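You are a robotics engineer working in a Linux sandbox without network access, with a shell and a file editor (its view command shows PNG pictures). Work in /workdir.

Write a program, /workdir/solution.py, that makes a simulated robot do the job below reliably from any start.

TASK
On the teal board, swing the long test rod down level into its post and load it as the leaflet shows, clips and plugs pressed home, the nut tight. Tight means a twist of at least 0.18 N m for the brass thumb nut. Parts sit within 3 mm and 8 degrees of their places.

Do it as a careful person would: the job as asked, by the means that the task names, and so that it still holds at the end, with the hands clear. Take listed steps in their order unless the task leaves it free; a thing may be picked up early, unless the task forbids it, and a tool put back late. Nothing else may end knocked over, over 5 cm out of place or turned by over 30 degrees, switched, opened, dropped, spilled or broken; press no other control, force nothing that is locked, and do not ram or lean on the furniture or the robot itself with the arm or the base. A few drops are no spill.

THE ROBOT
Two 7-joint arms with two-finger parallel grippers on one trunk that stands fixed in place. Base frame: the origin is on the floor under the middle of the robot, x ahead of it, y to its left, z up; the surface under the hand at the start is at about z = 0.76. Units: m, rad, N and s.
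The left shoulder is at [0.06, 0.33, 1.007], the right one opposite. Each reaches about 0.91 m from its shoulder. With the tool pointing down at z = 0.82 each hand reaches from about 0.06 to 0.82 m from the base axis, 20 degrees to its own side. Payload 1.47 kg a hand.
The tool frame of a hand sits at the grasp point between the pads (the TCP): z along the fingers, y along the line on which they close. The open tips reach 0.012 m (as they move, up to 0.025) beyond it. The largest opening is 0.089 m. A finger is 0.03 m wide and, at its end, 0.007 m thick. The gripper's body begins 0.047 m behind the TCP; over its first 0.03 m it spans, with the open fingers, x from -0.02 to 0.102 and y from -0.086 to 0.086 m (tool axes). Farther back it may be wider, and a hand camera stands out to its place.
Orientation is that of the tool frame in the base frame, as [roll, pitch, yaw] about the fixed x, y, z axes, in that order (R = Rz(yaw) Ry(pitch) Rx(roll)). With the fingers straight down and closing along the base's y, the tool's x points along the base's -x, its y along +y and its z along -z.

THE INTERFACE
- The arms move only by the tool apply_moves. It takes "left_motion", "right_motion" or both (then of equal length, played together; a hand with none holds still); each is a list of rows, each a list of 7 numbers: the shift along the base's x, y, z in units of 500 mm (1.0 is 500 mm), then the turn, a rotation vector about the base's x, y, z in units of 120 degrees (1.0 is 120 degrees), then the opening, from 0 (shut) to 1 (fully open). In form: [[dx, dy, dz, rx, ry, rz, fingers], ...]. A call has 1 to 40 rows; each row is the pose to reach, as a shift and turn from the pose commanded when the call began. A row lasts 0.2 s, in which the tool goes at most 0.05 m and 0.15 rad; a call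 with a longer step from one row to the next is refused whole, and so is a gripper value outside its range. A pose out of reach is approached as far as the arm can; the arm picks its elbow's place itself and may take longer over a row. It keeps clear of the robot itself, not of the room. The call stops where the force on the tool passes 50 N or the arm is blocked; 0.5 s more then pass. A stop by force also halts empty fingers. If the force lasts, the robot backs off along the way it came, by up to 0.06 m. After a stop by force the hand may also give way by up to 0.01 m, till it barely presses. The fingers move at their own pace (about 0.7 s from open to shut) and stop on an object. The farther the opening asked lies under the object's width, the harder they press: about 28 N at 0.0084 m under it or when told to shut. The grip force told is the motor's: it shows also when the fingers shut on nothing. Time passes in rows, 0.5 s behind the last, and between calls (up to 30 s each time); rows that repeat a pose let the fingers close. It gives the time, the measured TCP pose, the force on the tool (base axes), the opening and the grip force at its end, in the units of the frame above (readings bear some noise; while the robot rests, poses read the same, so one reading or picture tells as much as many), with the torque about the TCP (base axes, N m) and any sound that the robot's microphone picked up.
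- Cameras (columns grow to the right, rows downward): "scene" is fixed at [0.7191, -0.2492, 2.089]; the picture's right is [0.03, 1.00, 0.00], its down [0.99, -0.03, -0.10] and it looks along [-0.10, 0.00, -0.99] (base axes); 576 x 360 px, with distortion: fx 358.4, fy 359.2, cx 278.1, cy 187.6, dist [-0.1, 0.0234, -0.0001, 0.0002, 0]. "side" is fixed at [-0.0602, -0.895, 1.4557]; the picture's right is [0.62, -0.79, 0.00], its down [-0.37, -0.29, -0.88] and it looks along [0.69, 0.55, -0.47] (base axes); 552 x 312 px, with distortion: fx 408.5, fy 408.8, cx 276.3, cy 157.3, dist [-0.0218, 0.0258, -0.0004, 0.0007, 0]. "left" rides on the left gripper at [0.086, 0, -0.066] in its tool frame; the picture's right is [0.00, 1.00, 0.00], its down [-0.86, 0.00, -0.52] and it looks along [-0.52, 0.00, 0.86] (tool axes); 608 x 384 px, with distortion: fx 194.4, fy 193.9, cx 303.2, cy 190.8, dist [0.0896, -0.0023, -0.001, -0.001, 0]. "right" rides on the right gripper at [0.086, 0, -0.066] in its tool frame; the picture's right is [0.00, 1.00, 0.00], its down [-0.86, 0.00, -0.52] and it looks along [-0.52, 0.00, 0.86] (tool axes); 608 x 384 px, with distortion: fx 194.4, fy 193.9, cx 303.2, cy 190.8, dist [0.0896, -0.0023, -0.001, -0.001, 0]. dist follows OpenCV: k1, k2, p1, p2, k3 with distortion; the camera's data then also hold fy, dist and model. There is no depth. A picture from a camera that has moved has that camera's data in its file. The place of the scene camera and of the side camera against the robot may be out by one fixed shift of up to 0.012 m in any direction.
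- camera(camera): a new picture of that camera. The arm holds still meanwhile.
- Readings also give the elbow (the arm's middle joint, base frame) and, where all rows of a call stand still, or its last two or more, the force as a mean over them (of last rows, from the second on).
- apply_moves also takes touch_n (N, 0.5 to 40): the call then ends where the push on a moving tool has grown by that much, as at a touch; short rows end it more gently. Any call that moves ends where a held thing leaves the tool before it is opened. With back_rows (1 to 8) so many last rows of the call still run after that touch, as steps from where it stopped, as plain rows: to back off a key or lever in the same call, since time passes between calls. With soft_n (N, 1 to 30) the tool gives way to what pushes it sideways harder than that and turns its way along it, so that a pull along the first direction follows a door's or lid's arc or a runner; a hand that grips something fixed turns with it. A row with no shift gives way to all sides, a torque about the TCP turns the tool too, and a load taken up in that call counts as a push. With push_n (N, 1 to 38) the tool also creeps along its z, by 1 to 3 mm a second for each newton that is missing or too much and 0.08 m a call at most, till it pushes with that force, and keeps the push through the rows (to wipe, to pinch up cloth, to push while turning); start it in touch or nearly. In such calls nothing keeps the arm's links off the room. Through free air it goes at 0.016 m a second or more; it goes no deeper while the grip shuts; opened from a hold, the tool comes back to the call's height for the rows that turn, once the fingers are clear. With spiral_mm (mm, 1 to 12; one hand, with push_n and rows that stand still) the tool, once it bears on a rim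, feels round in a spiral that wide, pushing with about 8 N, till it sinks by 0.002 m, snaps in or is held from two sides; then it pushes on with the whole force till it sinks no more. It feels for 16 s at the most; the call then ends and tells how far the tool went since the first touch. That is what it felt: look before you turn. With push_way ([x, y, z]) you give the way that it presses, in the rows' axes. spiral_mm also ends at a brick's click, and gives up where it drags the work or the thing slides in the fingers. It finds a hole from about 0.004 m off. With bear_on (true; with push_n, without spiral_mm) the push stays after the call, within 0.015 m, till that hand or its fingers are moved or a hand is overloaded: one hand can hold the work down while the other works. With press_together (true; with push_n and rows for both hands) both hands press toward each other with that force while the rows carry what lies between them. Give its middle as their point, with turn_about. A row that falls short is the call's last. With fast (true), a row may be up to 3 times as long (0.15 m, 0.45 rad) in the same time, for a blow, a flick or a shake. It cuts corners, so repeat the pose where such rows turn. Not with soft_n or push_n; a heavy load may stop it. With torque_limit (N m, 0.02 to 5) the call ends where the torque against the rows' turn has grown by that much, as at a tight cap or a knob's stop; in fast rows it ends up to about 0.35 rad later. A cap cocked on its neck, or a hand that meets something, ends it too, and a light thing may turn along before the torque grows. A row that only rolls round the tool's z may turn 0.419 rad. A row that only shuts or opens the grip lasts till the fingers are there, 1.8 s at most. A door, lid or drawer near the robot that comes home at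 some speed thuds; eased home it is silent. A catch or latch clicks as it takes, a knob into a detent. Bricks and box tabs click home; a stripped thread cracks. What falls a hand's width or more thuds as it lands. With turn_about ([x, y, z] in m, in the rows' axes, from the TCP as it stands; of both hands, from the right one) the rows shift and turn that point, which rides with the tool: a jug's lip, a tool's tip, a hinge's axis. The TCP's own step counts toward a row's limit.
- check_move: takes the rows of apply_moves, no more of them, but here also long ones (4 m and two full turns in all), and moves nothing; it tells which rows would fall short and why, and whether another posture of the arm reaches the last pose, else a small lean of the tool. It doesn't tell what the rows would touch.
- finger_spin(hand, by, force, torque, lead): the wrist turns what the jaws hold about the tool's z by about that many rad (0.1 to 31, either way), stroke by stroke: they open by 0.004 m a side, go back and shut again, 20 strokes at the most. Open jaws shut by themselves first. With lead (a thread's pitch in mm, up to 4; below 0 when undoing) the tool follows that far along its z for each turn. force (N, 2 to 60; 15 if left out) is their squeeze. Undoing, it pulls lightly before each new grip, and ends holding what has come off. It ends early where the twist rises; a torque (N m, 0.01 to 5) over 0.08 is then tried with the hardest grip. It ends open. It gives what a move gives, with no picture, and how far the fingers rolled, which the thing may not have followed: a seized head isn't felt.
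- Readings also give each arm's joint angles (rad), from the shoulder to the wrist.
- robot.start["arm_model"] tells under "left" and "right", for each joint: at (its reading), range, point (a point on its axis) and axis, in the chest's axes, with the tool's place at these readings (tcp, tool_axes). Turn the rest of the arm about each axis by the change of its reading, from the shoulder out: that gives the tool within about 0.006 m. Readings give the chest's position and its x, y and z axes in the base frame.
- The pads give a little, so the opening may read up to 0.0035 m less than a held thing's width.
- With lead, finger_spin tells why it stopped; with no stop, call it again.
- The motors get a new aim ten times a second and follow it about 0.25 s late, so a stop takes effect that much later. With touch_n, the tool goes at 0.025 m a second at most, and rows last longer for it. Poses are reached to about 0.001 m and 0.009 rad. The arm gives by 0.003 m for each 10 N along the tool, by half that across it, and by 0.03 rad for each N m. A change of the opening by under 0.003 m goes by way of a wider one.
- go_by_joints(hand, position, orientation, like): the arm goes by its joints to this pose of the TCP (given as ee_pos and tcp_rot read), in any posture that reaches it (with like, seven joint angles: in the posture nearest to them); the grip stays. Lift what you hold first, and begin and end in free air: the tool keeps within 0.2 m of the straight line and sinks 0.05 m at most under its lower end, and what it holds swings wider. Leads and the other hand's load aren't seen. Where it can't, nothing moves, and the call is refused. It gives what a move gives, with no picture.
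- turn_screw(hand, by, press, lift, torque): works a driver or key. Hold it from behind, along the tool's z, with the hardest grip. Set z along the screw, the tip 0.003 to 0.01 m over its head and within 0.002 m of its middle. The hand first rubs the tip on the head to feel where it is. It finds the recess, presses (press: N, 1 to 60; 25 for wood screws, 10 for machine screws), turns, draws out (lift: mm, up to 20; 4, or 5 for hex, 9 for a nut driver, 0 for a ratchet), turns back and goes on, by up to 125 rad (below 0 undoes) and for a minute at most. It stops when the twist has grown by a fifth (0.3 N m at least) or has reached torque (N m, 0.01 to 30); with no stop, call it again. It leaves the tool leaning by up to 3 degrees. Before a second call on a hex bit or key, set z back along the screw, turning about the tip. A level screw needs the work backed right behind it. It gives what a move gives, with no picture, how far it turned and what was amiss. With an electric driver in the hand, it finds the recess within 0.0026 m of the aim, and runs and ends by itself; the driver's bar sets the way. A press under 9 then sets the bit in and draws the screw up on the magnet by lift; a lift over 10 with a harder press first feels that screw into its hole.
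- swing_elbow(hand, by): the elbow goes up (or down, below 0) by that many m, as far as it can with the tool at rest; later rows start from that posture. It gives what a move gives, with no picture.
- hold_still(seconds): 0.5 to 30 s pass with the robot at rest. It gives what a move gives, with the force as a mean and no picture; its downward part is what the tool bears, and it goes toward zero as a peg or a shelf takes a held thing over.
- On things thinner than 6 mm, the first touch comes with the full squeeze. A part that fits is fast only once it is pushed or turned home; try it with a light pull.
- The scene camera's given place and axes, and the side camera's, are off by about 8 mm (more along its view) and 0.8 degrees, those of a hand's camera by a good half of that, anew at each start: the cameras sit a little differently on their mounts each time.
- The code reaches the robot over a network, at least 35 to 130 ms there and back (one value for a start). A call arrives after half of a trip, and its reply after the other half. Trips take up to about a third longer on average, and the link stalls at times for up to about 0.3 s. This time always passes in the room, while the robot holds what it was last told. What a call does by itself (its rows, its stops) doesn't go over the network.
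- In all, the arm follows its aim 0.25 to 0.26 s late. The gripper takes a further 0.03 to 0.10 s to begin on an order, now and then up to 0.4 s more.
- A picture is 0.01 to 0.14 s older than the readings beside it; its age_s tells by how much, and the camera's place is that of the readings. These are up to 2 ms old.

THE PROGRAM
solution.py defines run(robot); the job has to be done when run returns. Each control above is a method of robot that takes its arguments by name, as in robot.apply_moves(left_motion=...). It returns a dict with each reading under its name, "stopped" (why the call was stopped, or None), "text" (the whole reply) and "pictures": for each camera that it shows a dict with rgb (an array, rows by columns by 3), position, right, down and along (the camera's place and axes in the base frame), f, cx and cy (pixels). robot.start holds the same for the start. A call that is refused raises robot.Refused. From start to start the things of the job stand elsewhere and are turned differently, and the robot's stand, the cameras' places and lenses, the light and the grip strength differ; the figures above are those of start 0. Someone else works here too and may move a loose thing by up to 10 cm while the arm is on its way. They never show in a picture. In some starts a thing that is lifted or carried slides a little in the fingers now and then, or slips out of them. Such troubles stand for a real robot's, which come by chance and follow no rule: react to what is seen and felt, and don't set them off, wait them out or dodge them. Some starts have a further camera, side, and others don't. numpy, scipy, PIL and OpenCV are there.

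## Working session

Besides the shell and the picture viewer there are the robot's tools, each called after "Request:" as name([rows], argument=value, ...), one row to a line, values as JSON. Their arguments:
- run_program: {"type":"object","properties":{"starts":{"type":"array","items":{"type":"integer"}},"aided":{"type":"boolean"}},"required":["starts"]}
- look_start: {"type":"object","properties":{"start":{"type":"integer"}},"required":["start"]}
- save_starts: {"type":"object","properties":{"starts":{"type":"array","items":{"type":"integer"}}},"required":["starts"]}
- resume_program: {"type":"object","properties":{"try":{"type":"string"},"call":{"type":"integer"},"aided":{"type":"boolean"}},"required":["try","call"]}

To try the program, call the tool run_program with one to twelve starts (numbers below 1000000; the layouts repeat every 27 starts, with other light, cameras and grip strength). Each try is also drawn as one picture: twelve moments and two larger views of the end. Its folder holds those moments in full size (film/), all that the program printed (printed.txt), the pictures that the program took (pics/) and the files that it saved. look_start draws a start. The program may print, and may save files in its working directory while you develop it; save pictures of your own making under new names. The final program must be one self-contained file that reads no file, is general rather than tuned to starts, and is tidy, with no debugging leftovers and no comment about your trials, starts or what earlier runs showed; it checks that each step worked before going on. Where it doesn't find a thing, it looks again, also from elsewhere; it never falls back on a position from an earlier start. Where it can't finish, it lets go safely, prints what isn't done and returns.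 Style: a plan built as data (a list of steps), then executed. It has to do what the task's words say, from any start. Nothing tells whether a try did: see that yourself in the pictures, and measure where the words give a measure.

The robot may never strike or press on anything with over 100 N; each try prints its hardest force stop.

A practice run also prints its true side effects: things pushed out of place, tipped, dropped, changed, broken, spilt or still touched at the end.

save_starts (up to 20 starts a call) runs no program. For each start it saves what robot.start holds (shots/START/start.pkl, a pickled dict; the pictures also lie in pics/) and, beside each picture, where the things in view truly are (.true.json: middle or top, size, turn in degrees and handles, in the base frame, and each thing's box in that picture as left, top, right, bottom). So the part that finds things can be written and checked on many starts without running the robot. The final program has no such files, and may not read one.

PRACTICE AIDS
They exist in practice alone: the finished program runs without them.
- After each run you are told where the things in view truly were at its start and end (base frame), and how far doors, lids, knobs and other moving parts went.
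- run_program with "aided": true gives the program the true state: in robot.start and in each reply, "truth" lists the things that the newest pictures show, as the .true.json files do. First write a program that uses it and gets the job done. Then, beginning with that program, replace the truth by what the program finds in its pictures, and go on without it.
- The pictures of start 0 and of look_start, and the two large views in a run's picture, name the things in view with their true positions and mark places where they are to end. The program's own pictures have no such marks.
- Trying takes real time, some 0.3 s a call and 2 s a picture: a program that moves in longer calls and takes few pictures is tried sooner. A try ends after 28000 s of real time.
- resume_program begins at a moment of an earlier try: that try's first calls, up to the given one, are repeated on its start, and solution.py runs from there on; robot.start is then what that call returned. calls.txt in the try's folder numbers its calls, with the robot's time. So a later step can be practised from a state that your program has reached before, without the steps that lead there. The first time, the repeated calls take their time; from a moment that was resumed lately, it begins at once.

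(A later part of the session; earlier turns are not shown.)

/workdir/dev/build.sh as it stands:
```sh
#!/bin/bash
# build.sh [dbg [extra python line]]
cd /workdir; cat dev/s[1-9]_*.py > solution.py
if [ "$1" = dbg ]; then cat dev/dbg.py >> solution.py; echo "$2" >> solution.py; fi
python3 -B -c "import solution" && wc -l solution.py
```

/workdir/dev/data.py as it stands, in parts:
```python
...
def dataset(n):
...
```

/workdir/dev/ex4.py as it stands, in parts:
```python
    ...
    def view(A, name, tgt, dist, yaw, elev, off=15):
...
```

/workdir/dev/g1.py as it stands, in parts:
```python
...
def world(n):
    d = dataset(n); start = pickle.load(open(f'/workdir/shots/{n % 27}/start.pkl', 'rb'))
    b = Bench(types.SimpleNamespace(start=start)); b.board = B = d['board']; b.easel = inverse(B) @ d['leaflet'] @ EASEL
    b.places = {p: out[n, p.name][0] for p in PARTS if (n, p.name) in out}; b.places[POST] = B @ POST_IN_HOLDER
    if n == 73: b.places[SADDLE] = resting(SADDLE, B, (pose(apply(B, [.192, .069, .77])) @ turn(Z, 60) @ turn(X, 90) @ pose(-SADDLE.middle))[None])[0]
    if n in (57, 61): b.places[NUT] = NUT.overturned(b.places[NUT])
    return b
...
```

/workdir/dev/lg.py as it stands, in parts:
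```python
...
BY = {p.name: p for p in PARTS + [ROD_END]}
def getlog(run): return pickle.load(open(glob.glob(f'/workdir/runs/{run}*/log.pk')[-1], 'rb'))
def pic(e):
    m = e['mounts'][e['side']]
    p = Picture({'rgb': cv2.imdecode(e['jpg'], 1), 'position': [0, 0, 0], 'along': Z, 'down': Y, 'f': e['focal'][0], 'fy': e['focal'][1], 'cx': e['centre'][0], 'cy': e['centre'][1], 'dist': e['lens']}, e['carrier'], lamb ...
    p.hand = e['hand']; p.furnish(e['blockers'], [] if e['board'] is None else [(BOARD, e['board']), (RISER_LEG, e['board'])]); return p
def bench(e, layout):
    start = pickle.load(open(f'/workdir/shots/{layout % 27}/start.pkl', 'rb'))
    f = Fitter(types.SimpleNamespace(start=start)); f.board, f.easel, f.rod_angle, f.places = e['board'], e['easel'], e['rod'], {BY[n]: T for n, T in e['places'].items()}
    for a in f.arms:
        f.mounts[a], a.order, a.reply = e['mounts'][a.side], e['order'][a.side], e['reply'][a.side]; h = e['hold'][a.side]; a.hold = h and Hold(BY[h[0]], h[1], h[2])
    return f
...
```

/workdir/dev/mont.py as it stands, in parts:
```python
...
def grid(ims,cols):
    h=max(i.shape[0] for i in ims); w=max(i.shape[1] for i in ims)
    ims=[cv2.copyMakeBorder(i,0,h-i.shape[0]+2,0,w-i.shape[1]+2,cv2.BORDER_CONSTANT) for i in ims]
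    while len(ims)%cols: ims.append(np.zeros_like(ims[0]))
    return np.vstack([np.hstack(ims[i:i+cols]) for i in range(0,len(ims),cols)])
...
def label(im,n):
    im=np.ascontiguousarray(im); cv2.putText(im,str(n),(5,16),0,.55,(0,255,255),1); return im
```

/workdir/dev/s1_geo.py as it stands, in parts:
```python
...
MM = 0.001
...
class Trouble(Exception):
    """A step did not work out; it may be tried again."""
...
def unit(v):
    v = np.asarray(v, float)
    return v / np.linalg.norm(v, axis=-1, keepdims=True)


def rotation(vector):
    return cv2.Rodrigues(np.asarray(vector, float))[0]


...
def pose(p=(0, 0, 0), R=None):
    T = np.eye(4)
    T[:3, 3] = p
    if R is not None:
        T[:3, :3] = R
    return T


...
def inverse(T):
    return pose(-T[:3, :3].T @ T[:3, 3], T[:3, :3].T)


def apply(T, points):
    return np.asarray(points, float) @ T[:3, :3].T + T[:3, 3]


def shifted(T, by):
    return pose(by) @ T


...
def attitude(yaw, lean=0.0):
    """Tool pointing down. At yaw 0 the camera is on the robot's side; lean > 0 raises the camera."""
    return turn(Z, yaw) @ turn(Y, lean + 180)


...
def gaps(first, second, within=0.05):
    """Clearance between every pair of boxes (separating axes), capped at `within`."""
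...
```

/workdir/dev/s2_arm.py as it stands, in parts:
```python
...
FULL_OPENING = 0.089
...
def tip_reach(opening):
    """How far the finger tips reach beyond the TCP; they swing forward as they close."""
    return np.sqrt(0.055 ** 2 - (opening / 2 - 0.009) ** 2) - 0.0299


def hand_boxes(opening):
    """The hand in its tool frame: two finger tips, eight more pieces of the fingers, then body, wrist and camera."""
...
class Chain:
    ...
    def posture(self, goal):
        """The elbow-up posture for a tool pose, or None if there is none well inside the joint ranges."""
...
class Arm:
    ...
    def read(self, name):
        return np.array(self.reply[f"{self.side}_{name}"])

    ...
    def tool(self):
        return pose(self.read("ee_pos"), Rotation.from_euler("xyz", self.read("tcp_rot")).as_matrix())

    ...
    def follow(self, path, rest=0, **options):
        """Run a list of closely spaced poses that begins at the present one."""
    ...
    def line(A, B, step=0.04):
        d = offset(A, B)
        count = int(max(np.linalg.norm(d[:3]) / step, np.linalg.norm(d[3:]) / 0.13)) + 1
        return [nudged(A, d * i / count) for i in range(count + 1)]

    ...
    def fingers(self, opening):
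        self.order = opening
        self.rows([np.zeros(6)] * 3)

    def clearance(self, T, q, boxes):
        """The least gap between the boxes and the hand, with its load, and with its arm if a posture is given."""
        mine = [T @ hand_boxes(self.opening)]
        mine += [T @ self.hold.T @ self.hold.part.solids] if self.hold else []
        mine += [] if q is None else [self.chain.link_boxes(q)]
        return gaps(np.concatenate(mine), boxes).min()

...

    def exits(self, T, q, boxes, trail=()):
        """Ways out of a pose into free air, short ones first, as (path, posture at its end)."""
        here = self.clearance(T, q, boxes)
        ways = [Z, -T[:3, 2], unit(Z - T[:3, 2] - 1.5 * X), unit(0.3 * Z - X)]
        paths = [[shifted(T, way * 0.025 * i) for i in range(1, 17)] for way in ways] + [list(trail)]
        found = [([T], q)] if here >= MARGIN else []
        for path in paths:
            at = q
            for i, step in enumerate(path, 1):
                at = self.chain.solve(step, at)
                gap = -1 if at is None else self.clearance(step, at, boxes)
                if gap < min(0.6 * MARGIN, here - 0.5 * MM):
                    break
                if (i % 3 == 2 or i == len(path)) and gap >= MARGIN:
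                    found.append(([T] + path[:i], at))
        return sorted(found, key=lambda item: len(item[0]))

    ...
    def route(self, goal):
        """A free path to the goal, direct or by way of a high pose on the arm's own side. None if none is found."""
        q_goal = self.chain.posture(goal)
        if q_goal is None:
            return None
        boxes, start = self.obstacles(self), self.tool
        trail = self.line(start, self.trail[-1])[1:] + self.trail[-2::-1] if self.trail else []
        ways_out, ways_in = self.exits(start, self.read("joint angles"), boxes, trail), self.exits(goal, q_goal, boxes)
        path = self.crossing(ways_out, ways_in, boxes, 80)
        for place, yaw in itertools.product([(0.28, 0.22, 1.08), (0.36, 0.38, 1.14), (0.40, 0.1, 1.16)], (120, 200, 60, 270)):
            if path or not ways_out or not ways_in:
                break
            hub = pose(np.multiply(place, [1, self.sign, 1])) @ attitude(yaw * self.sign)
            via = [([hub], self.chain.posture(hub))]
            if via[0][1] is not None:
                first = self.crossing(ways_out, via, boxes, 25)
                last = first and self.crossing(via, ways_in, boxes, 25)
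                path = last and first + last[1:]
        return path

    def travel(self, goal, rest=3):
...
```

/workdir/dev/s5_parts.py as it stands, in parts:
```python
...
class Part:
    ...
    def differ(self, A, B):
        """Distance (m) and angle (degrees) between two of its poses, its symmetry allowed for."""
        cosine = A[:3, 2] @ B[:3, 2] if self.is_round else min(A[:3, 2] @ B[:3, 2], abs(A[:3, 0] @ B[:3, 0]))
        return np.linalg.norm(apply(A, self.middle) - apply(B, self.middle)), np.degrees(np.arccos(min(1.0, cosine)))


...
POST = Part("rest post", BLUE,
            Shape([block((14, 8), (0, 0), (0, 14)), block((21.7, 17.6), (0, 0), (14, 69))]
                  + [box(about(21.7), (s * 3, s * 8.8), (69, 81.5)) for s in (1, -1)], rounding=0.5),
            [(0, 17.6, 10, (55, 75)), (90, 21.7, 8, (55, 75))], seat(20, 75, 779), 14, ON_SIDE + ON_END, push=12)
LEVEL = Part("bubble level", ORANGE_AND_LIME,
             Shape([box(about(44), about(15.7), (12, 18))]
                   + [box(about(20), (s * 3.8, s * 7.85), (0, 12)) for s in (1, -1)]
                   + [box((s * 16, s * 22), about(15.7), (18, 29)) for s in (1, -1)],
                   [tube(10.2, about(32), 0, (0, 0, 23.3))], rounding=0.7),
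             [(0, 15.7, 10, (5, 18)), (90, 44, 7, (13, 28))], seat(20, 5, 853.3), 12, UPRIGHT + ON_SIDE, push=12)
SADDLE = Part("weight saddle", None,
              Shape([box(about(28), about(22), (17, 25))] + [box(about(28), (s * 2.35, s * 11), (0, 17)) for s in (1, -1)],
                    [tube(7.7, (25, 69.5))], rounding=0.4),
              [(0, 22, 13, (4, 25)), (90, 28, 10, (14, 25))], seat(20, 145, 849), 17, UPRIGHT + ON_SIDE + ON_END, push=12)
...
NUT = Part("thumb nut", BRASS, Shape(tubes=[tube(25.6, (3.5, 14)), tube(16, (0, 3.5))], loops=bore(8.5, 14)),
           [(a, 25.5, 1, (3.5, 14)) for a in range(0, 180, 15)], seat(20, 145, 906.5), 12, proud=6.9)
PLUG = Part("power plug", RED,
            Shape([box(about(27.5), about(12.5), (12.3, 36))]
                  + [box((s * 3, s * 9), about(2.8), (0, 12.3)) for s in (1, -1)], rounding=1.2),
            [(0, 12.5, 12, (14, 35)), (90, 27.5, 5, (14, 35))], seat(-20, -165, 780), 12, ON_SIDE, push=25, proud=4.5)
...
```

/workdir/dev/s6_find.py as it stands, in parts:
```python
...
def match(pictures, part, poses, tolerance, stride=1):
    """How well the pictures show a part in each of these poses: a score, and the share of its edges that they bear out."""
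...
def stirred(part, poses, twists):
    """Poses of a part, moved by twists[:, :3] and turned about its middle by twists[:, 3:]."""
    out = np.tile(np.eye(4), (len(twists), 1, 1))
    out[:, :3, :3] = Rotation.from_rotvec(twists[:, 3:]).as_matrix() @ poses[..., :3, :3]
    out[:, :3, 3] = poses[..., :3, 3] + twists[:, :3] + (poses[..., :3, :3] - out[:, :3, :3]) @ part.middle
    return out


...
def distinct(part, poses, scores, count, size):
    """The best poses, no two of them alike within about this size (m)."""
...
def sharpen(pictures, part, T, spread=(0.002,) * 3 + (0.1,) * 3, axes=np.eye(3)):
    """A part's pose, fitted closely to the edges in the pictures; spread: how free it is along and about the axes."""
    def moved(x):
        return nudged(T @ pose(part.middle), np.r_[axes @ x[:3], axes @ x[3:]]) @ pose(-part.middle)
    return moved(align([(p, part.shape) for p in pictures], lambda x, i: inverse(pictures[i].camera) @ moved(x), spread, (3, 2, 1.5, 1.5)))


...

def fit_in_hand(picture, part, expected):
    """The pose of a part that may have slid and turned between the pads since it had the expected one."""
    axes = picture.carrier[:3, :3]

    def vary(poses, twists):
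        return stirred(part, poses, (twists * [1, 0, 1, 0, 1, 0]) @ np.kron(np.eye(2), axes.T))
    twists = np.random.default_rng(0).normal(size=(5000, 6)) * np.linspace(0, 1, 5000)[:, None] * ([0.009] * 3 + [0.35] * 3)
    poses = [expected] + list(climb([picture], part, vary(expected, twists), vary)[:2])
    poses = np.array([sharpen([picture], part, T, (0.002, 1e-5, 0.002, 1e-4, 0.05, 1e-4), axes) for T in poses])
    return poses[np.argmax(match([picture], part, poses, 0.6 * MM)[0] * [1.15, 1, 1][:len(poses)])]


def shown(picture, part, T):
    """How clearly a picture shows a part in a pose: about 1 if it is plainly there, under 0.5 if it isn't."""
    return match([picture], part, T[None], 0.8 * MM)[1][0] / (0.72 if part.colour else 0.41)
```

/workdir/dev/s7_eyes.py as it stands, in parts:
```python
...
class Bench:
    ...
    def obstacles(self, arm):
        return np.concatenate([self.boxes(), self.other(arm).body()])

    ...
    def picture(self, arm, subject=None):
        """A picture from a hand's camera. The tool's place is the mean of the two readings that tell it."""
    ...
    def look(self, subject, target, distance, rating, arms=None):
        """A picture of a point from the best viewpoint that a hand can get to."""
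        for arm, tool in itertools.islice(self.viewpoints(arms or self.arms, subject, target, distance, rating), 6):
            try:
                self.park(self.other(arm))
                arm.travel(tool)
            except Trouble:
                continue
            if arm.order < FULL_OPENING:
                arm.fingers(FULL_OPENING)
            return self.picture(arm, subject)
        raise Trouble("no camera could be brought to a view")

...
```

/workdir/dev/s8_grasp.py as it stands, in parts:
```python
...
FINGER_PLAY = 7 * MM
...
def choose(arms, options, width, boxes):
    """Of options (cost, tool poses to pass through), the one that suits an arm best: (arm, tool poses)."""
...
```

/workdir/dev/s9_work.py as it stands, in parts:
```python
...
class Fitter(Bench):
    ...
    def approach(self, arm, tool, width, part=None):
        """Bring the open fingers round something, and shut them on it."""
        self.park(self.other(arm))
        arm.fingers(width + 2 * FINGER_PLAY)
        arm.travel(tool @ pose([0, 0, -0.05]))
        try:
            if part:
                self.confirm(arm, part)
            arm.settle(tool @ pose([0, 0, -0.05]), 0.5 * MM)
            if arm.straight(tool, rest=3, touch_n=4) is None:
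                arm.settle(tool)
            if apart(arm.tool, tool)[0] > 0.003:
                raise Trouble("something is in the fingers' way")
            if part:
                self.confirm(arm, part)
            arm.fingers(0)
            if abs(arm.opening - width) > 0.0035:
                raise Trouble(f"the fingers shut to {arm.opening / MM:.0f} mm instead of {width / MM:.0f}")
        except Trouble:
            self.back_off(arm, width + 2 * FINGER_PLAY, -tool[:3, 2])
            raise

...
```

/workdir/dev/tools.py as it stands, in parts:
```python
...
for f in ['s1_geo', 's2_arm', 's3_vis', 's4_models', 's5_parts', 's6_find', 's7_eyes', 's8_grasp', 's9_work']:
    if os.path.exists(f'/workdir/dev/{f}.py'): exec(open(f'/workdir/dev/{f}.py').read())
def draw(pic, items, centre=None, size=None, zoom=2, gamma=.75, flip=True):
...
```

```bash
cd /workdir; dev/build.sh dbg
cat > dev/h1.py <<'EOF'
"""in-hand fit test on a log: truth = pose from the pick's kinematics; expected = truth disturbed"""
exec(open('/workdir/dev/lg.py').read().split("if __name__")[0])
import time
L = getlog(sys.argv[1]); rng = np.random.default_rng(1); truth = None; last = None
for e in L:
    h = e['hold'][e['side']]
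    if not h: last = None; continue
    if last is None: truth = h[1]
    last = h; part = BY[h[0]]; p = pic(e); T = p.carrier @ truth; ax = p.carrier[:3, :3]
    def err(A):
        d = ax.T @ (apply(A, part.middle) - apply(T, part.middle)) * 1000
        return '%4.1f,%4.1f a%2.0f s%.0f' % (d[0], d[2], part.differ(A, T)[1], 10 * shown(p, part, A))
    t0 = time.time(); line = 'p%d %-7s' % (e['n'], part.name[-7:]) + err(fit_in_hand(p, part, T))
    for size, ang in ((2, 0), (4, 5), (7, 10), (3, 25)):
        down = unit(ax.T @ -Z * [1, 0, 1]); a = rng.normal() * .4; way = rotation(Y * a) @ down
        E = stirred(part, T, np.r_[-ax @ way * size * MM, ax[:, 1] * np.radians(ang) * rng.choice([-1, 1])][None])[0]
        line += ' | ' + err(fit_in_hand(p, part, E))
    print(line, '%.1fs' % ((time.time() - t0) / 5), flush=True)
EOF
python3 - <<'EOF'
import re
s = open('/workdir/dev/s6_find.py').read()
a = s.index('def fit_in_hand'); b = s.index('def shown')
s = s[:a] + '''def fit_in_hand(picture, part, expected):
    """The pose of a part that may have slid and turned between the pads since it had the expected one.

    One picture hardly tells depth, so the part is taken to slide the way it hangs, or else across the view.
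    """
    pads = picture.carrier[:3, 1]
    across = unit(np.cross(pads, apply(expected, part.middle) - picture.eye))
    slide = unit(Z - pads * pads[2]) if abs(across[2]) > 0.5 else across
    axes = np.column_stack([slide, pads, np.cross(slide, pads)])
    twists = np.array([np.r_[slide * s * MM + axes[:, 2] * t * MM, pads * np.radians(a)]
                       for s in np.arange(-12, 12.1, 0.6) for t in (0, -2, 2, -4, 4) for a in range(-45, 46, 3)])
    poses = stirred(part, expected, twists)

    def merit(poses, tolerance):
        moved = np.array([part.differ(T, expected) for T in poses]) / [0.012, 45]
        aside = np.abs((poses - expected)[:, :3] @ np.r_[part.middle, 1] @ axes[:, 2]) / 0.004
        return match([picture], part, poses, tolerance)[1] * (1 - 0.15 * np.sqrt(moved).sum(1) - 0.1 * aside)
    poses = [expected] + list(distinct(part, poses, merit(poses, 0.8 * MM), 3, 0.003))
    poses = np.array([sharpen([picture], part, T, (0.002, 1e-6, 1e-6, 1e-6, 0.05, 1e-6), axes) for T in poses])
    return poses[np.argmax(merit(poses, 0.6 * MM))]


''' + s[b:]
open('/workdir/dev/s6_find.py', 'w').write(s)
EOF
python3 dev/h1.py 013
```

```text
1815 solution.py
p13 st post-0.2,-0.1 a 1 s9 |  0.8,-1.5 a 1 s9 |  1.9,-2.9 a 2 s8 |  4.2,-5.5 a 3 s7 |  1.3,-2.1 a 1 s9 0.5s
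p14 st post 0.1, 0.1 a 0 s8 |  1.4,-1.4 a 1 s8 |  2.3,-2.5 a 1 s7 |  2.7,-2.9 a 1 s7 |  1.7,-1.8 a 1 s8 0.4s
p25 st post-0.1,-0.1 a 1 s11 |  0.7,-1.4 a 1 s11 |  1.6,-2.9 a 4 s11 |  3.1,-6.3 a 5 s10 |  1.3,-2.3 a 4 s11 0.4s
p26 st post-0.1,-0.1 a 1 s10 |  0.1,-0.7 a 2 s10 | -0.3,-0.3 a 5 s10 |  0.2,-0.9 a 7 s10 | -1.1, 0.6 a 3 s11 0.4s
p27 st post 0.2, 0.2 a 2 s10 |  1.5,-1.0 a 1 s9 | -0.1,-0.4 a 2 s10 | -0.3, 0.8 a 7 s10 | -0.3, 0.0 a 2 s11 0.4s
p35 e level-0.3,-0.3 a 2 s9 | -0.0,-0.6 a 2 s10 |  2.3,-3.0 a 0 s11 | -1.4, 0.9 a 3 s9 |  1.2,-1.8 a 1 s11 0.5s
p36 e level 0.1,-0.3 a 1 s9 |  0.6,-0.9 a 0 s9 |  2.4,-2.8 a 1 s10 |  2.3,-2.7 a 0 s10 |  1.1,-1.4 a 0 s10 0.4s
p42  saddle-0.0, 0.4 a 1 s14 | -1.9, 2.1 a 0 s15 | -1.8, 2.0 a 0 s15 | -0.3, 0.6 a 0 s14 | -1.4, 1.7 a 1 s15 0.5s
p43  saddle 0.0, 0.5 a 1 s16 | -0.5,-0.6 a 0 s16 | -0.5,-0.6 a 1 s16 |  0.3, 1.1 a 7 s15 |  0.6,-1.9 a 1 s16 0.4s
p49  weight 0.0,-0.6 a 0 s10 | -0.7, 0.1 a 1 s10 |  0.6,-1.2 a 0 s10 |  0.1,-0.7 a 0 s10 |  0.4,-1.0 a 0 s10 0.5s
p50  weight 0.0,-0.8 a 0 s8 | -0.0,-0.8 a 0 s8 |  1.6,-2.5 a 2 s8 |  1.0,-1.9 a 1 s8 |  0.6,-1.4 a 1 s8 0.4s
p56  weight-0.1,-0.7 a 2 s11 | -0.2,-0.6 a 2 s11 |  2.2,-3.1 a 5 s10 | -0.7,-0.1 a 2 s11 | -1.5, 2.0 a24 s11 0.4s
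p57  weight-0.4,-0.4 a 2 s11 |  0.9,-1.9 a 4 s11 |  0.4,-1.4 a 4 s11 | -0.1,-0.8 a 2 s11 |  1.5,-2.7 a 6 s10 0.4s
p65  weight-0.2,-0.7 a 1 s10 | -0.1,-0.8 a 1 s10 | -1.1, 0.5 a 1 s10 | -0.6,-0.2 a 1 s10 |  0.9,-2.1 a 3 s10 0.4s
p66  weight-0.3,-1.0 a 1 s11 | -0.8,-0.3 a 0 s11 |  0.5,-2.0 a 2 s11 | -0.3,-1.0 a 1 s11 | -0.7,-0.4 a 0 s11 0.4s
p72 umb nut 0.0, 0.0 a 3 s8 |  0.6,-1.3 a22 s8 |  2.4,-2.6 a18 s9 |  4.5,-4.6 a18 s9 |  1.5,-2.4 a25 s8 0.5s
p77 umb nut-0.0,-1.3 a 1 s9 |  0.1,-1.4 a 1 s9 |  2.2,-3.3 a 3 s8 | -0.9,-0.5 a 1 s9 | -1.0,-0.4 a 1 s9 0.3s
p78 umb nut 0.0,-1.6 a 1 s9 |  0.1,-1.8 a 1 s9 | -1.9, 0.2 a 1 s9 | -1.1,-0.6 a 0 s9 | -0.3,-1.5 a36 s9 0.4s
p86 er plug-0.5,-0.4 a 1 s8 |  0.7,-1.6 a 1 s8 |  1.9,-3.3 a 6 s8 |  4.9,-5.0 a 5 s7 |  1.3,-2.7 a 6 s8 0.5s
p87 er plug-0.4,-0.4 a 0 s6 | -0.5,-0.4 a 0 s6 |  0.2,-1.4 a 5 s6 | -1.2, 0.6 a 4 s6 | -2.3,-1.2 a62 s8 0.4s
p92 er plug 0.6, 0.6 a 6 s13 | -0.1, 1.5 a 6 s13 |  2.5,-2.2 a 5 s12 |  0.4, 2.7 a10 s13 |  1.9, 0.1 a 8 s13 0.4s
p93 er plug 0.8, 0.6 a 6 s11 |  1.9,-0.7 a 6 s12 |  3.4,-2.1 a 7 s12 |  6.0,-3.9 a10 s12 |  2.9,-1.5 a 7 s12 0.3s
p103 er plug-0.8,-3.0 a 0 s8 | -0.5,-3.1 a 1 s8 | -0.8,-4.0 a14 s8 |  0.8,-6.1 a23 s9 |  0.3,-3.1 a28 s7 0.3s
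p108 er plug-0.7,-2.5 a14 s9 | -0.7,-2.7 a16 s9 |  0.6,-4.3 a19 s9 | -2.3,-1.3 a16 s9 | -0.8,-3.3 a20 s10 0.3s
p109 er plug-0.5,-2.2 a 0 s9 | -0.9,-1.9 a 0 s9 | -0.4,-3.4 a19 s9 | -1.5,-1.3 a 1 s9 |  0.3,-4.4 a22 s9 0.4s
```

```bash
cd /workdir; python3 - <<'EOF'
s = open('/workdir/dev/s6_find.py').read()
a = s.index('def fit_in_hand'); b = s.index('def shown')
s = s[:a] + '''def fit_in_hand(picture, part, expected):
    """The pose of a part that may have slid and turned between the pads since it had the expected one.

    One picture hardly tells depth, so the part is taken to slide the way it hangs, or else across the view.
    """
    pads, middle = picture.carrier[:3, 1], apply(expected, part.middle)
    across = unit(np.cross(pads, middle - picture.eye))
    slide = unit(Z - pads * pads[2]) if abs(across[2]) > 0.5 else across
    axes = np.column_stack([slide, pads, np.cross(slide, pads)])

    def merit(poses, tolerance):
        middles = poses[:, :3] @ np.r_[part.middle, 1]
        along, _, aside = np.abs((middles - middle) @ axes).T
        turned = Rotation.from_matrix(poses[:, :3, :3] @ expected[:3, :3].T).magnitude()
        odds = 1 - 0.12 * np.sqrt(along / 0.012) - 0.08 * aside / 0.004 - 0.25 * np.sqrt(turned)
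        return match([picture], part, poses, tolerance)[0] * np.linalg.norm(middles - picture.eye, axis=1) * odds
    poses = stirred(part, expected, np.array([np.r_[axes @ [s * MM, 0, t * MM], pads * np.radians(a)] for s in np.arange(-12, 12.1, 0.6)
                                              for t in (0, -2, 2, -4, 4) for a in range(-45, 46, 3)]))
    starts = [(expected, 1e-6)] + [(T, 0.03) for T in distinct(part, poses, merit(poses, 0.8 * MM), 3, 0.003)]
    poses = np.array([sharpen([picture], part, T, (0.002, 1e-6, 1e-6, 1e-6, play, 1e-6), axes) for T, play in starts])
    return poses[np.argmax(merit(poses, 0.6 * MM))]


''' + s[b:]
open('/workdir/dev/s6_find.py', 'w').write(s)
EOF
python3 dev/h1.py 013
```

```text
p13 st post-0.0,-0.0 a 0 s9 | -0.4, 0.1 a 1 s9 | -0.5, 0.3 a 1 s9 |  1.6,-2.5 a 1 s9 |  0.1,-0.6 a 1 s9 0.5s
p14 st post 0.1, 0.1 a 0 s8 |  0.1, 0.1 a 0 s8 |  1.0,-1.0 a 1 s8 |  2.7,-3.0 a 1 s7 |  0.4,-0.2 a 0 s8 0.4s
p25 st post-0.1,-0.1 a 0 s11 |  0.8,-1.3 a 0 s11 |  0.6,-1.1 a 2 s11 |  2.2,-2.0 a11 s10 |  1.2,-2.3 a 3 s11 0.4s
p26 st post-1.2, 1.6 a 1 s11 | -0.9, 1.0 a 0 s11 | -0.3,-0.3 a 5 s10 |  0.1,-0.9 a 7 s10 | -1.1, 0.6 a 4 s11 0.3s
p27 st post-1.3, 1.6 a 1 s11 | -1.4, 1.7 a 1 s11 | -1.1, 1.3 a 1 s11 | -1.2, 2.7 a 9 s11 | -0.5,-0.1 a 6 s10 0.3s
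p35 e level-0.3,-0.3 a 0 s9 | -0.1,-0.6 a 0 s10 |  2.3,-3.0 a 0 s11 | -1.4, 0.9 a 3 s9 |  1.2,-1.8 a 1 s11 0.4s
p36 e level 0.1,-0.4 a 0 s9 |  0.6,-0.9 a 0 s10 |  2.4,-2.8 a 0 s10 |  2.3,-2.5 a 1 s10 |  1.1,-1.3 a 1 s10 0.3s
p42  saddle-2.0, 2.2 a 0 s15 | -1.9, 2.1 a 0 s15 | -1.8, 2.0 a 0 s15 | -2.3, 2.5 a 1 s15 | -1.4, 1.3 a 1 s15 0.4s
p43  saddle 0.0, 0.4 a 0 s16 | -0.5,-0.6 a 0 s16 | -0.5,-0.5 a 3 s16 | -1.7, 2.7 a 7 s16 | -3.4, 3.2 a10 s16 0.3s
p49  weight 0.0,-0.6 a 0 s10 | -0.7, 0.1 a 1 s10 |  0.6,-1.2 a 0 s10 |  0.1,-0.6 a 0 s10 |  0.4,-1.0 a 0 s10 0.3s
p50  weight 0.0,-0.8 a 0 s8 | -0.0,-0.7 a 0 s8 | -0.5,-0.3 a 0 s8 | -1.0, 0.3 a 1 s8 |  0.6,-1.4 a 1 s8 0.3s
p56  weight-0.0,-0.5 a 0 s10 | -0.2,-0.4 a 0 s10 |  2.2,-3.0 a 5 s10 | -0.7,-0.1 a 2 s11 |  0.3,-1.1 a 3 s11 0.4s
p57  weight-1.8, 1.1 a 0 s12 | -1.8, 1.1 a 0 s12 |  0.4,-1.4 a 4 s11 | -0.1,-0.8 a 2 s11 | -1.1, 0.4 a 1 s12 0.3s
p65  weight-1.7, 1.2 a 0 s10 | -1.7, 1.1 a 0 s10 | -1.1, 0.5 a 1 s10 | -0.6,-0.2 a 1 s10 | -0.7,-0.1 a 1 s10 0.3s
p66  weight-0.2,-0.9 a 0 s11 | -0.8,-0.3 a 0 s11 |  0.5,-2.0 a 2 s11 | -0.3,-1.0 a 1 s11 | -0.7,-0.4 a 0 s11 0.3s
p72 umb nut 0.0, 0.0 a 3 s8 |  0.9,-0.9 a 3 s8 |  2.4,-2.6 a 5 s8 |  2.9,-3.3 a 5 s8 |  1.9,-2.0 a16 s9 0.4s
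p77 umb nut-2.0, 0.6 a 0 s9 |  0.1,-1.5 a 0 s9 |  2.2,-3.3 a 4 s8 | -2.9, 1.4 a 1 s9 | -1.0,-0.4 a 1 s9 0.3s
p78 umb nut 0.0,-1.7 a 0 s9 |  0.1,-1.8 a 0 s9 |  0.1,-1.8 a 2 s9 | -1.1,-0.6 a 0 s9 | -0.3,-1.4 a 0 s9 0.3s
p86 er plug-0.5,-0.4 a 0 s8 |  0.4,-1.9 a 6 s8 |  1.9,-3.3 a 5 s8 |  2.1,-2.2 a 9 s8 | -0.1,-1.3 a 5 s8 0.3s
p87 er plug-0.4,-0.4 a 0 s6 | -0.5,-0.4 a 0 s6 |  0.2,-1.4 a 5 s6 | -1.1, 0.7 a 9 s6 | -2.2,-1.2 a62 s8 0.3s
p92 er plug 1.3, 1.2 a 9 s13 | -0.1, 1.5 a 6 s13 |  2.6,-2.2 a 5 s12 |  0.4, 2.7 a10 s13 |  1.8, 0.1 a 8 s13 0.3s
p93 er plug-0.0,-0.0 a 0 s10 |  1.1,-1.3 a 0 s10 |  3.4,-2.1 a 7 s12 |  6.0,-3.9 a10 s12 |  2.8,-1.5 a 7 s12 0.2s
p103 er plug-0.8,-3.0 a 0 s8 | -0.5,-3.2 a 0 s8 | -0.5,-2.9 a 5 s7 |  0.9,-5.8 a14 s8 |  1.9,-4.8 a28 s8 0.3s
p108 er plug-2.1, 0.0 a 1 s9 | -0.4,-1.6 a 3 s9 | -0.7,-1.4 a 3 s9 | -2.1,-0.9 a11 s9 | -1.0,-4.1 a25 s10 0.3s
p109 er plug-0.5,-2.0 a 0 s9 | -0.9,-1.9 a 0 s9 | -0.2,-2.3 a 5 s9 | -1.5,-1.4 a 1 s9 |  0.7,-3.0 a 3 s9 0.3s
```

```bash
cd /workdir; python3 - <<'EOF'
def sub(f, a, b, n=1):
    s = open(f'/workdir/dev/{f}.py').read(); assert s.count(a) >= 1, (f, a); open(f'/workdir/dev/{f}.py', 'w').write(s.replace(a, b, n))
sub('s6_find', '''        along, _, aside = np.abs((middles - middle) @ axes).T
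''', '')
sub('s6_find', "odds = 1 - 0.12 * np.sqrt(along / 0.012) - 0.08 * aside / 0.004 - 0.25 * np.sqrt(turned)", "odds = 1 - np.sqrt(np.linalg.norm(middles - middle, axis=1)) - 0.3 * np.sqrt(turned)")
sub('s6_find', '''np.array([np.r_[axes @ [s * MM, 0, t * MM], pads * np.radians(a)] for s in np.arange(-12, 12.1, 0.6)
                                              for t in (0, -2, 2, -4, 4) for a in range(-45, 46, 3)]))''',
 '''np.array([np.r_[slide * s * MM, pads * np.radians(a)]
                                              for s in np.arange(-15, 15.1, 0.5) for a in range(-36, 37, 2)]))''')
sub('s2_arm', '''    def clearance(self, T, q, boxes):''', '''    def prepare(self, opening):
        """Open or shut the empty fingers, after leaving any place where they would meet something."""
        if abs(opening - self.order) < MM:
            return
        boxes = self.obstacles(self)
        swept = np.concatenate([hand_boxes(size)[:10] for size in np.linspace(self.opening, opening, 5)])
        if gaps(self.tool @ swept, boxes).min() < 0.008:
            ways = [path for path, _ in self.exits(self.tool, self.read("joint angles"), boxes, self.way_back())
                    if gaps(path[-1] @ swept, boxes).min() > 0.008]
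            if not ways or self.follow(ways[0], rest=1):
                raise Trouble(f"no room for the {self.side} fingers")
        self.fingers(opening)

    def clearance(self, T, q, boxes):''')
sub('s2_arm', '''        trail = self.line(start, self.trail[-1])[1:] + self.trail[-2::-1] if self.trail else []
        ways_out, ways_in = self.exits(start, self.read("joint angles"), boxes, trail), self.exits(goal, q_goal, boxes)
''', '''        ways_out, ways_in = self.exits(start, self.read("joint angles"), boxes, self.way_back()), self.exits(goal, q_goal, boxes)
''')
sub('s2_arm', '''    def exits(self, T, q, boxes, trail=()):''', '''    def way_back(self):
        return self.line(self.tool, self.trail[-1])[1:] + self.trail[-2::-1] if self.trail else []

    def exits(self, T, q, boxes, trail=()):''')
sub('s7_eyes', '''                arm.travel(tool)
            except Trouble:
                continue
            if arm.order < FULL_OPENING:
                arm.fingers(FULL_OPENING)
''', '''                arm.prepare(FULL_OPENING)
                arm.travel(tool)
            except Trouble:
                continue
''')
sub('s9_work', "        arm.fingers(width + 2 * FINGER_PLAY)\n        arm.travel", "        arm.prepare(width + 2 * FINGER_PLAY)\n        arm.travel")
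sub('s9_work', "        arm.fingers(0)\n        arm.travel", "        arm.prepare(0.0)\n        arm.travel")
EOF
python3 dev/h1.py 013 | cut -c1-60 | awk '{print}' | head -30
cat > /tmp/t.py <<'EOF'
exec(open('/workdir/dev/lg.py').read().split("if __name__")[0])
L = getlog('013'); f = bench(L[16], 9); part = POST
top = f.board @ part.seat @ pose([0, 0, part.shape.hull[:, 2].max()])
options = [((lean / 15) ** 2, [pose(top[:3, 3]) @ attitude(yaw, lean) @ pose([0, 0, -tip_reach(0) - 0.014])]) for yaw in range(0, 360, 15) for lean in (0, 8, -8, 16, -16)]
arm, (tool,) = choose(f.arms, options, 0.0, f.boxes(part)); print(arm.side, tool)
goal = shifted(pose(top[:3, 3], tool[:3, :3]) @ pose([0, 0, -tip_reach(0)]), 0.02 * Z)
arm.reply = dict(arm.reply, left_opening=0.0); b = f.obstacles(arm); q = arm.chain.posture(goal)
print(q, arm.clearance(goal, q, b), len(arm.exits(goal, q, b)), arm.clearance(arm.tool, arm.read('joint angles'), b), len(arm.exits(arm.tool, arm.read('joint angles'), b)))
EOF
python3 /tmp/t.py
```

```text
p13 st post-0.0,-0.0 a 0 s9 |  0.8,-1.5 a 1 s9 |  1.9,-2.8 a
p14 st post 0.2, 0.2 a 0 s8 |  1.4,-1.4 a 1 s8 |  2.3,-2.5 a
p25 st post-0.1,-0.1 a 0 s11 |  0.8,-1.3 a 0 s11 |  1.3,-3.1
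p26 st post-0.2,-0.2 a 0 s10 |  0.0,-0.8 a 0 s10 | -0.3,-0.3
p27 st post-0.2,-0.2 a 0 s10 |  1.5,-1.0 a 0 s9 |  0.5, 0.1 
p35 e level-0.3,-0.3 a 0 s9 | -0.1,-0.6 a 0 s10 |  2.4,-2.9 
p36 e level 0.1,-0.4 a 0 s9 |  0.6,-0.9 a 0 s10 | -0.3, 0.1 
p42  saddle-0.0, 0.3 a 0 s14 |  0.1, 0.2 a 0 s14 |  0.2,-0.0
p43  saddle 0.0, 0.4 a 0 s16 | -0.5,-0.7 a 0 s16 | -0.5, 1.5
p49  weight 0.0,-0.6 a 0 s10 | -0.7,-0.0 a 0 s10 | -1.4, 0.9
p50  weight 0.0,-0.8 a 0 s8 | -0.0,-0.7 a 0 s8 |  1.6,-2.5 a
p56  weight-0.0,-0.5 a 0 s10 | -0.2,-0.4 a 0 s10 |  2.2,-3.0
p57  weight-0.4,-0.4 a 0 s11 |  0.8,-1.9 a 4 s11 |  1.7,-2.9
p65  weight-0.1,-0.6 a 0 s10 | -0.1,-0.7 a 0 s10 | -1.1, 0.4
p66  weight-0.2,-0.9 a 0 s11 | -0.8,-0.3 a 0 s11 |  0.5,-2.0
p72 umb nut 0.0, 0.0 a 2 s8 |  0.9,-0.9 a 4 s8 |  2.4,-2.6 a
p77 umb nut-0.0,-1.4 a 0 s9 |  0.1,-1.5 a 0 s9 |  2.2,-3.3 a
p78 umb nut 0.0,-1.7 a 0 s9 |  0.1,-1.8 a 0 s9 | -1.9, 0.2 a
p86 er plug-0.5,-0.4 a 0 s8 |  0.7,-1.6 a 0 s8 |  1.9,-3.3 a
p87 er plug-0.4,-0.4 a 0 s6 | -0.5,-0.4 a 0 s6 |  0.2,-1.4 a
p92 er plug 0.2, 0.2 a 4 s13 | -0.5, 1.1 a 4 s13 |  2.6,-2.2
p93 er plug-0.0,-0.0 a 0 s10 |  1.1,-1.3 a 0 s10 |  3.4,-2.1
p103 er plug-0.8,-3.0 a 0 s8 | -0.5,-3.2 a 0 s8 | -0.5,-2.9 
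p108 er plug-0.3,-1.2 a 0 s8 | -0.3,-1.2 a 0 s8 |  1.0,-2.8 
p109 er plug-0.5,-2.0 a 0 s9 | -0.9,-1.9 a 0 s9 | -0.3,-2.7 
left [[-0.26  0.97  0.04  0.56]
 [ 0.96  0.26 -0.13  0.15]
 [-0.14  0.   -0.99  0.9 ]
 [ 0.    0.    0.    1.  ]]
[0.3  0.23 0.   1.96 0.15 0.88 2.05] 0.007490510704154976 0 0.030536198579208043 25
```

```bash
cd /workdir; python3 - <<'EOF'
def sub(f, a, b, n=1):
    s = open(f'/workdir/dev/{f}.py').read(); assert s.count(a) >= 1, (f, a); open(f'/workdir/dev/{f}.py', 'w').write(s.replace(a, b, n))
sub('s2_arm', "unit(0.3 * Z - X)]", "unit(0.3 * Z - X), unit(2 * Z + Y), unit(2 * Z - Y), unit(2 * Z + X)]")
EOF
python3 /tmp/t.py | tail -1; (python3 dev/g1.py 54 55 56 57 58 59 60 61 62 63 64 65 > /tmp/ga.txt &  python3 dev/g1.py 66 67 68 69 70 71 72 73 75 77 78 79 > /tmp/gb.txt; wait); cat /tmp/ga.txt /tmp/gb.txt
```

```text
[0.3  0.23 0.   1.96 0.15 0.88 2.05] 0.007490510704154976 5 0.030536198579208043 37
 0 | plu t90 l5.8(270,-45) 29s
 1 | lev t0 r4.2(0,-15) | plu t91 r3.0(180,90) r6.1(180,60) 5s
 2 | plu t90 NONE!! 13s
 3 | plu t116 NONE!! 21s
 4 | plu t94 NONE!! 6s
 5 | plu t0 r9.1(90,15) l5.4(90,45) 22s
 6 | lev t90 r4.9(90,60) | sad t90 NONE!! | plu t79 l4.8(90,45) 16s
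 7 | nut t94 NONE!! | plu t90 r2.5(90,90) l5.6(270,-45) 23s
 8 | sad t90 l8.4(270,-75) l2.1(270,0) | plu t90 r1.4(270,-90) l5.7(270,-45) 21s
 9 | plu t90 l5.7(270,-45) 17s
10 | lev t0 r3.9(180,-30) r1.6(90,15) 26s
11 | lev t90 r5.0(90,60) | plu t0 r5.2(90,60) l5.6(270,-45) 28s
12 | sma t44 l3.6(0,-30) 20s
13 | plu t90 l6.5(90,75) 13s
14 | nut t90 l4.1(0,60) | plu t118 r4.2(90,90) l5.6(270,-45) 21s
15 | sad t90 l4.2(270,-60) r1.3(0,0) | plu t92 l1.7(90,90) l5.3(90,45) 23s
16 | lev t90 NONE!! | sma t48 l3.9(0,30) | plu t90 r4.9(270,-75) l5.9(270,-45) 19s
17 | sad t90 l4.2(270,-60) r1.4(0,0) | plu t90 NONE!! 17s
18 | plu t90 r6.4(90,135) l5.6(270,-45) 19s
19 | lev t90 NONE!! | sad t90 NONE!! | plu t77 NONE!! 10s
21 | sad t0 l4.6(180,45) r1.3(0,0) | plu t90 r1.4(270,-90) l5.5(270,-45) 27s
23 | lev t0 r4.7(270,45) | plu t90 l2.7(270,-90) l5.6(270,-45) 29s
24 | nut t52 r5.3(0,75) | plu t90 NONE!! 21s
25 | lev t90 r5.5(90,60) 18s
```

```bash
cd /workdir; cat > dev/g3.py <<'EOF'
exec(open('/workdir/dev/g1.py').read().split("if __name__")[0])
ims = []
for n, part in [(56, PLUG), (57, PLUG), (58, PLUG), (60, SADDLE), (61, NUT), (70, LEVEL), (71, PLUG), (73, LEVEL), (73, SADDLE), (73, PLUG), (78, PLUG), (59, PLUG)]:
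    d = dataset(n); b = world(n); ps = [p for p in d['pics'] if p.name == part.name] or d['pics'][:1]
    T = b.places[part]; print(n % 27, part.name, (apply(inverse(b.board) @ T, part.middle) * 1000).round(), 'x', T[:3, 0], 'z', T[:3, 2], 'board', b.board[:2, 3])
    ims.append(label(draw(ps[0], [(part.shape, T)], zoom=1), f'{n % 27} {part.name}'))
cv2.imwrite('/workdir/view/a.png', grid(ims, 3))
EOF
python3 dev/g3.py
```

```text
2 power plug [  75. -222.  778.] x [-0.15 -0.99 -0.  ] z [-0.99  0.15 -0.  ] board [0.5  0.02]
3 power plug [ 142. -140.  779.] x [-0.49  0.75  0.44] z [ 0.61  0.66 -0.44] board [0.44 0.02]
4 power plug [-131. -339.  773.] x [0.15 0.84 0.53] z [ 0.99 -0.13 -0.07] board [ 0.44 -0.03]
6 weight saddle [203.  -4. 771.] x [ 0.13  0.99 -0.  ] z [ 0.99 -0.13 -0.  ] board [ 0.49 -0.03]
7 thumb nut [151. -52. 773.] x [-0.11 -0.86 -0.51] z [ 0.99 -0.08 -0.08] board [ 0.49 -0.08]
16 bubble level [179. -15. 782.] x [ 0. -0. -1.] z [ 1.   -0.04  0.  ] board [ 0.49 -0.13]
17 power plug [  70. -223.  778.] x [-0.8 -0.6 -0. ] z [-0.6  0.8  0. ] board [ 0.55 -0.08]
19 bubble level [  44. -351.  768.] x [ 0.34 -0.94 -0.  ] z [-0.94 -0.34 -0.  ] board [ 0.49 -0.08]
19 weight saddle [192.  69. 771.] x [0.5  0.87 0.  ] z [ 0.87 -0.5   0.  ] board [ 0.49 -0.08]
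19 power plug [ 137. -190.  779.] x [-0.3  -0.93  0.2 ] z [-0.91  0.35  0.23] board [ 0.49 -0.08]
24 power plug [ 101. -269.  778.] x [-0.06 -1.    0.  ] z [-1.    0.06 -0.  ] board [ 0.6  -0.08]
5 power plug [  28. -336.  778.] x [ 0.91 -0.42 -0.  ] z [0. 0. 1.] board [ 0.5  -0.13]
```

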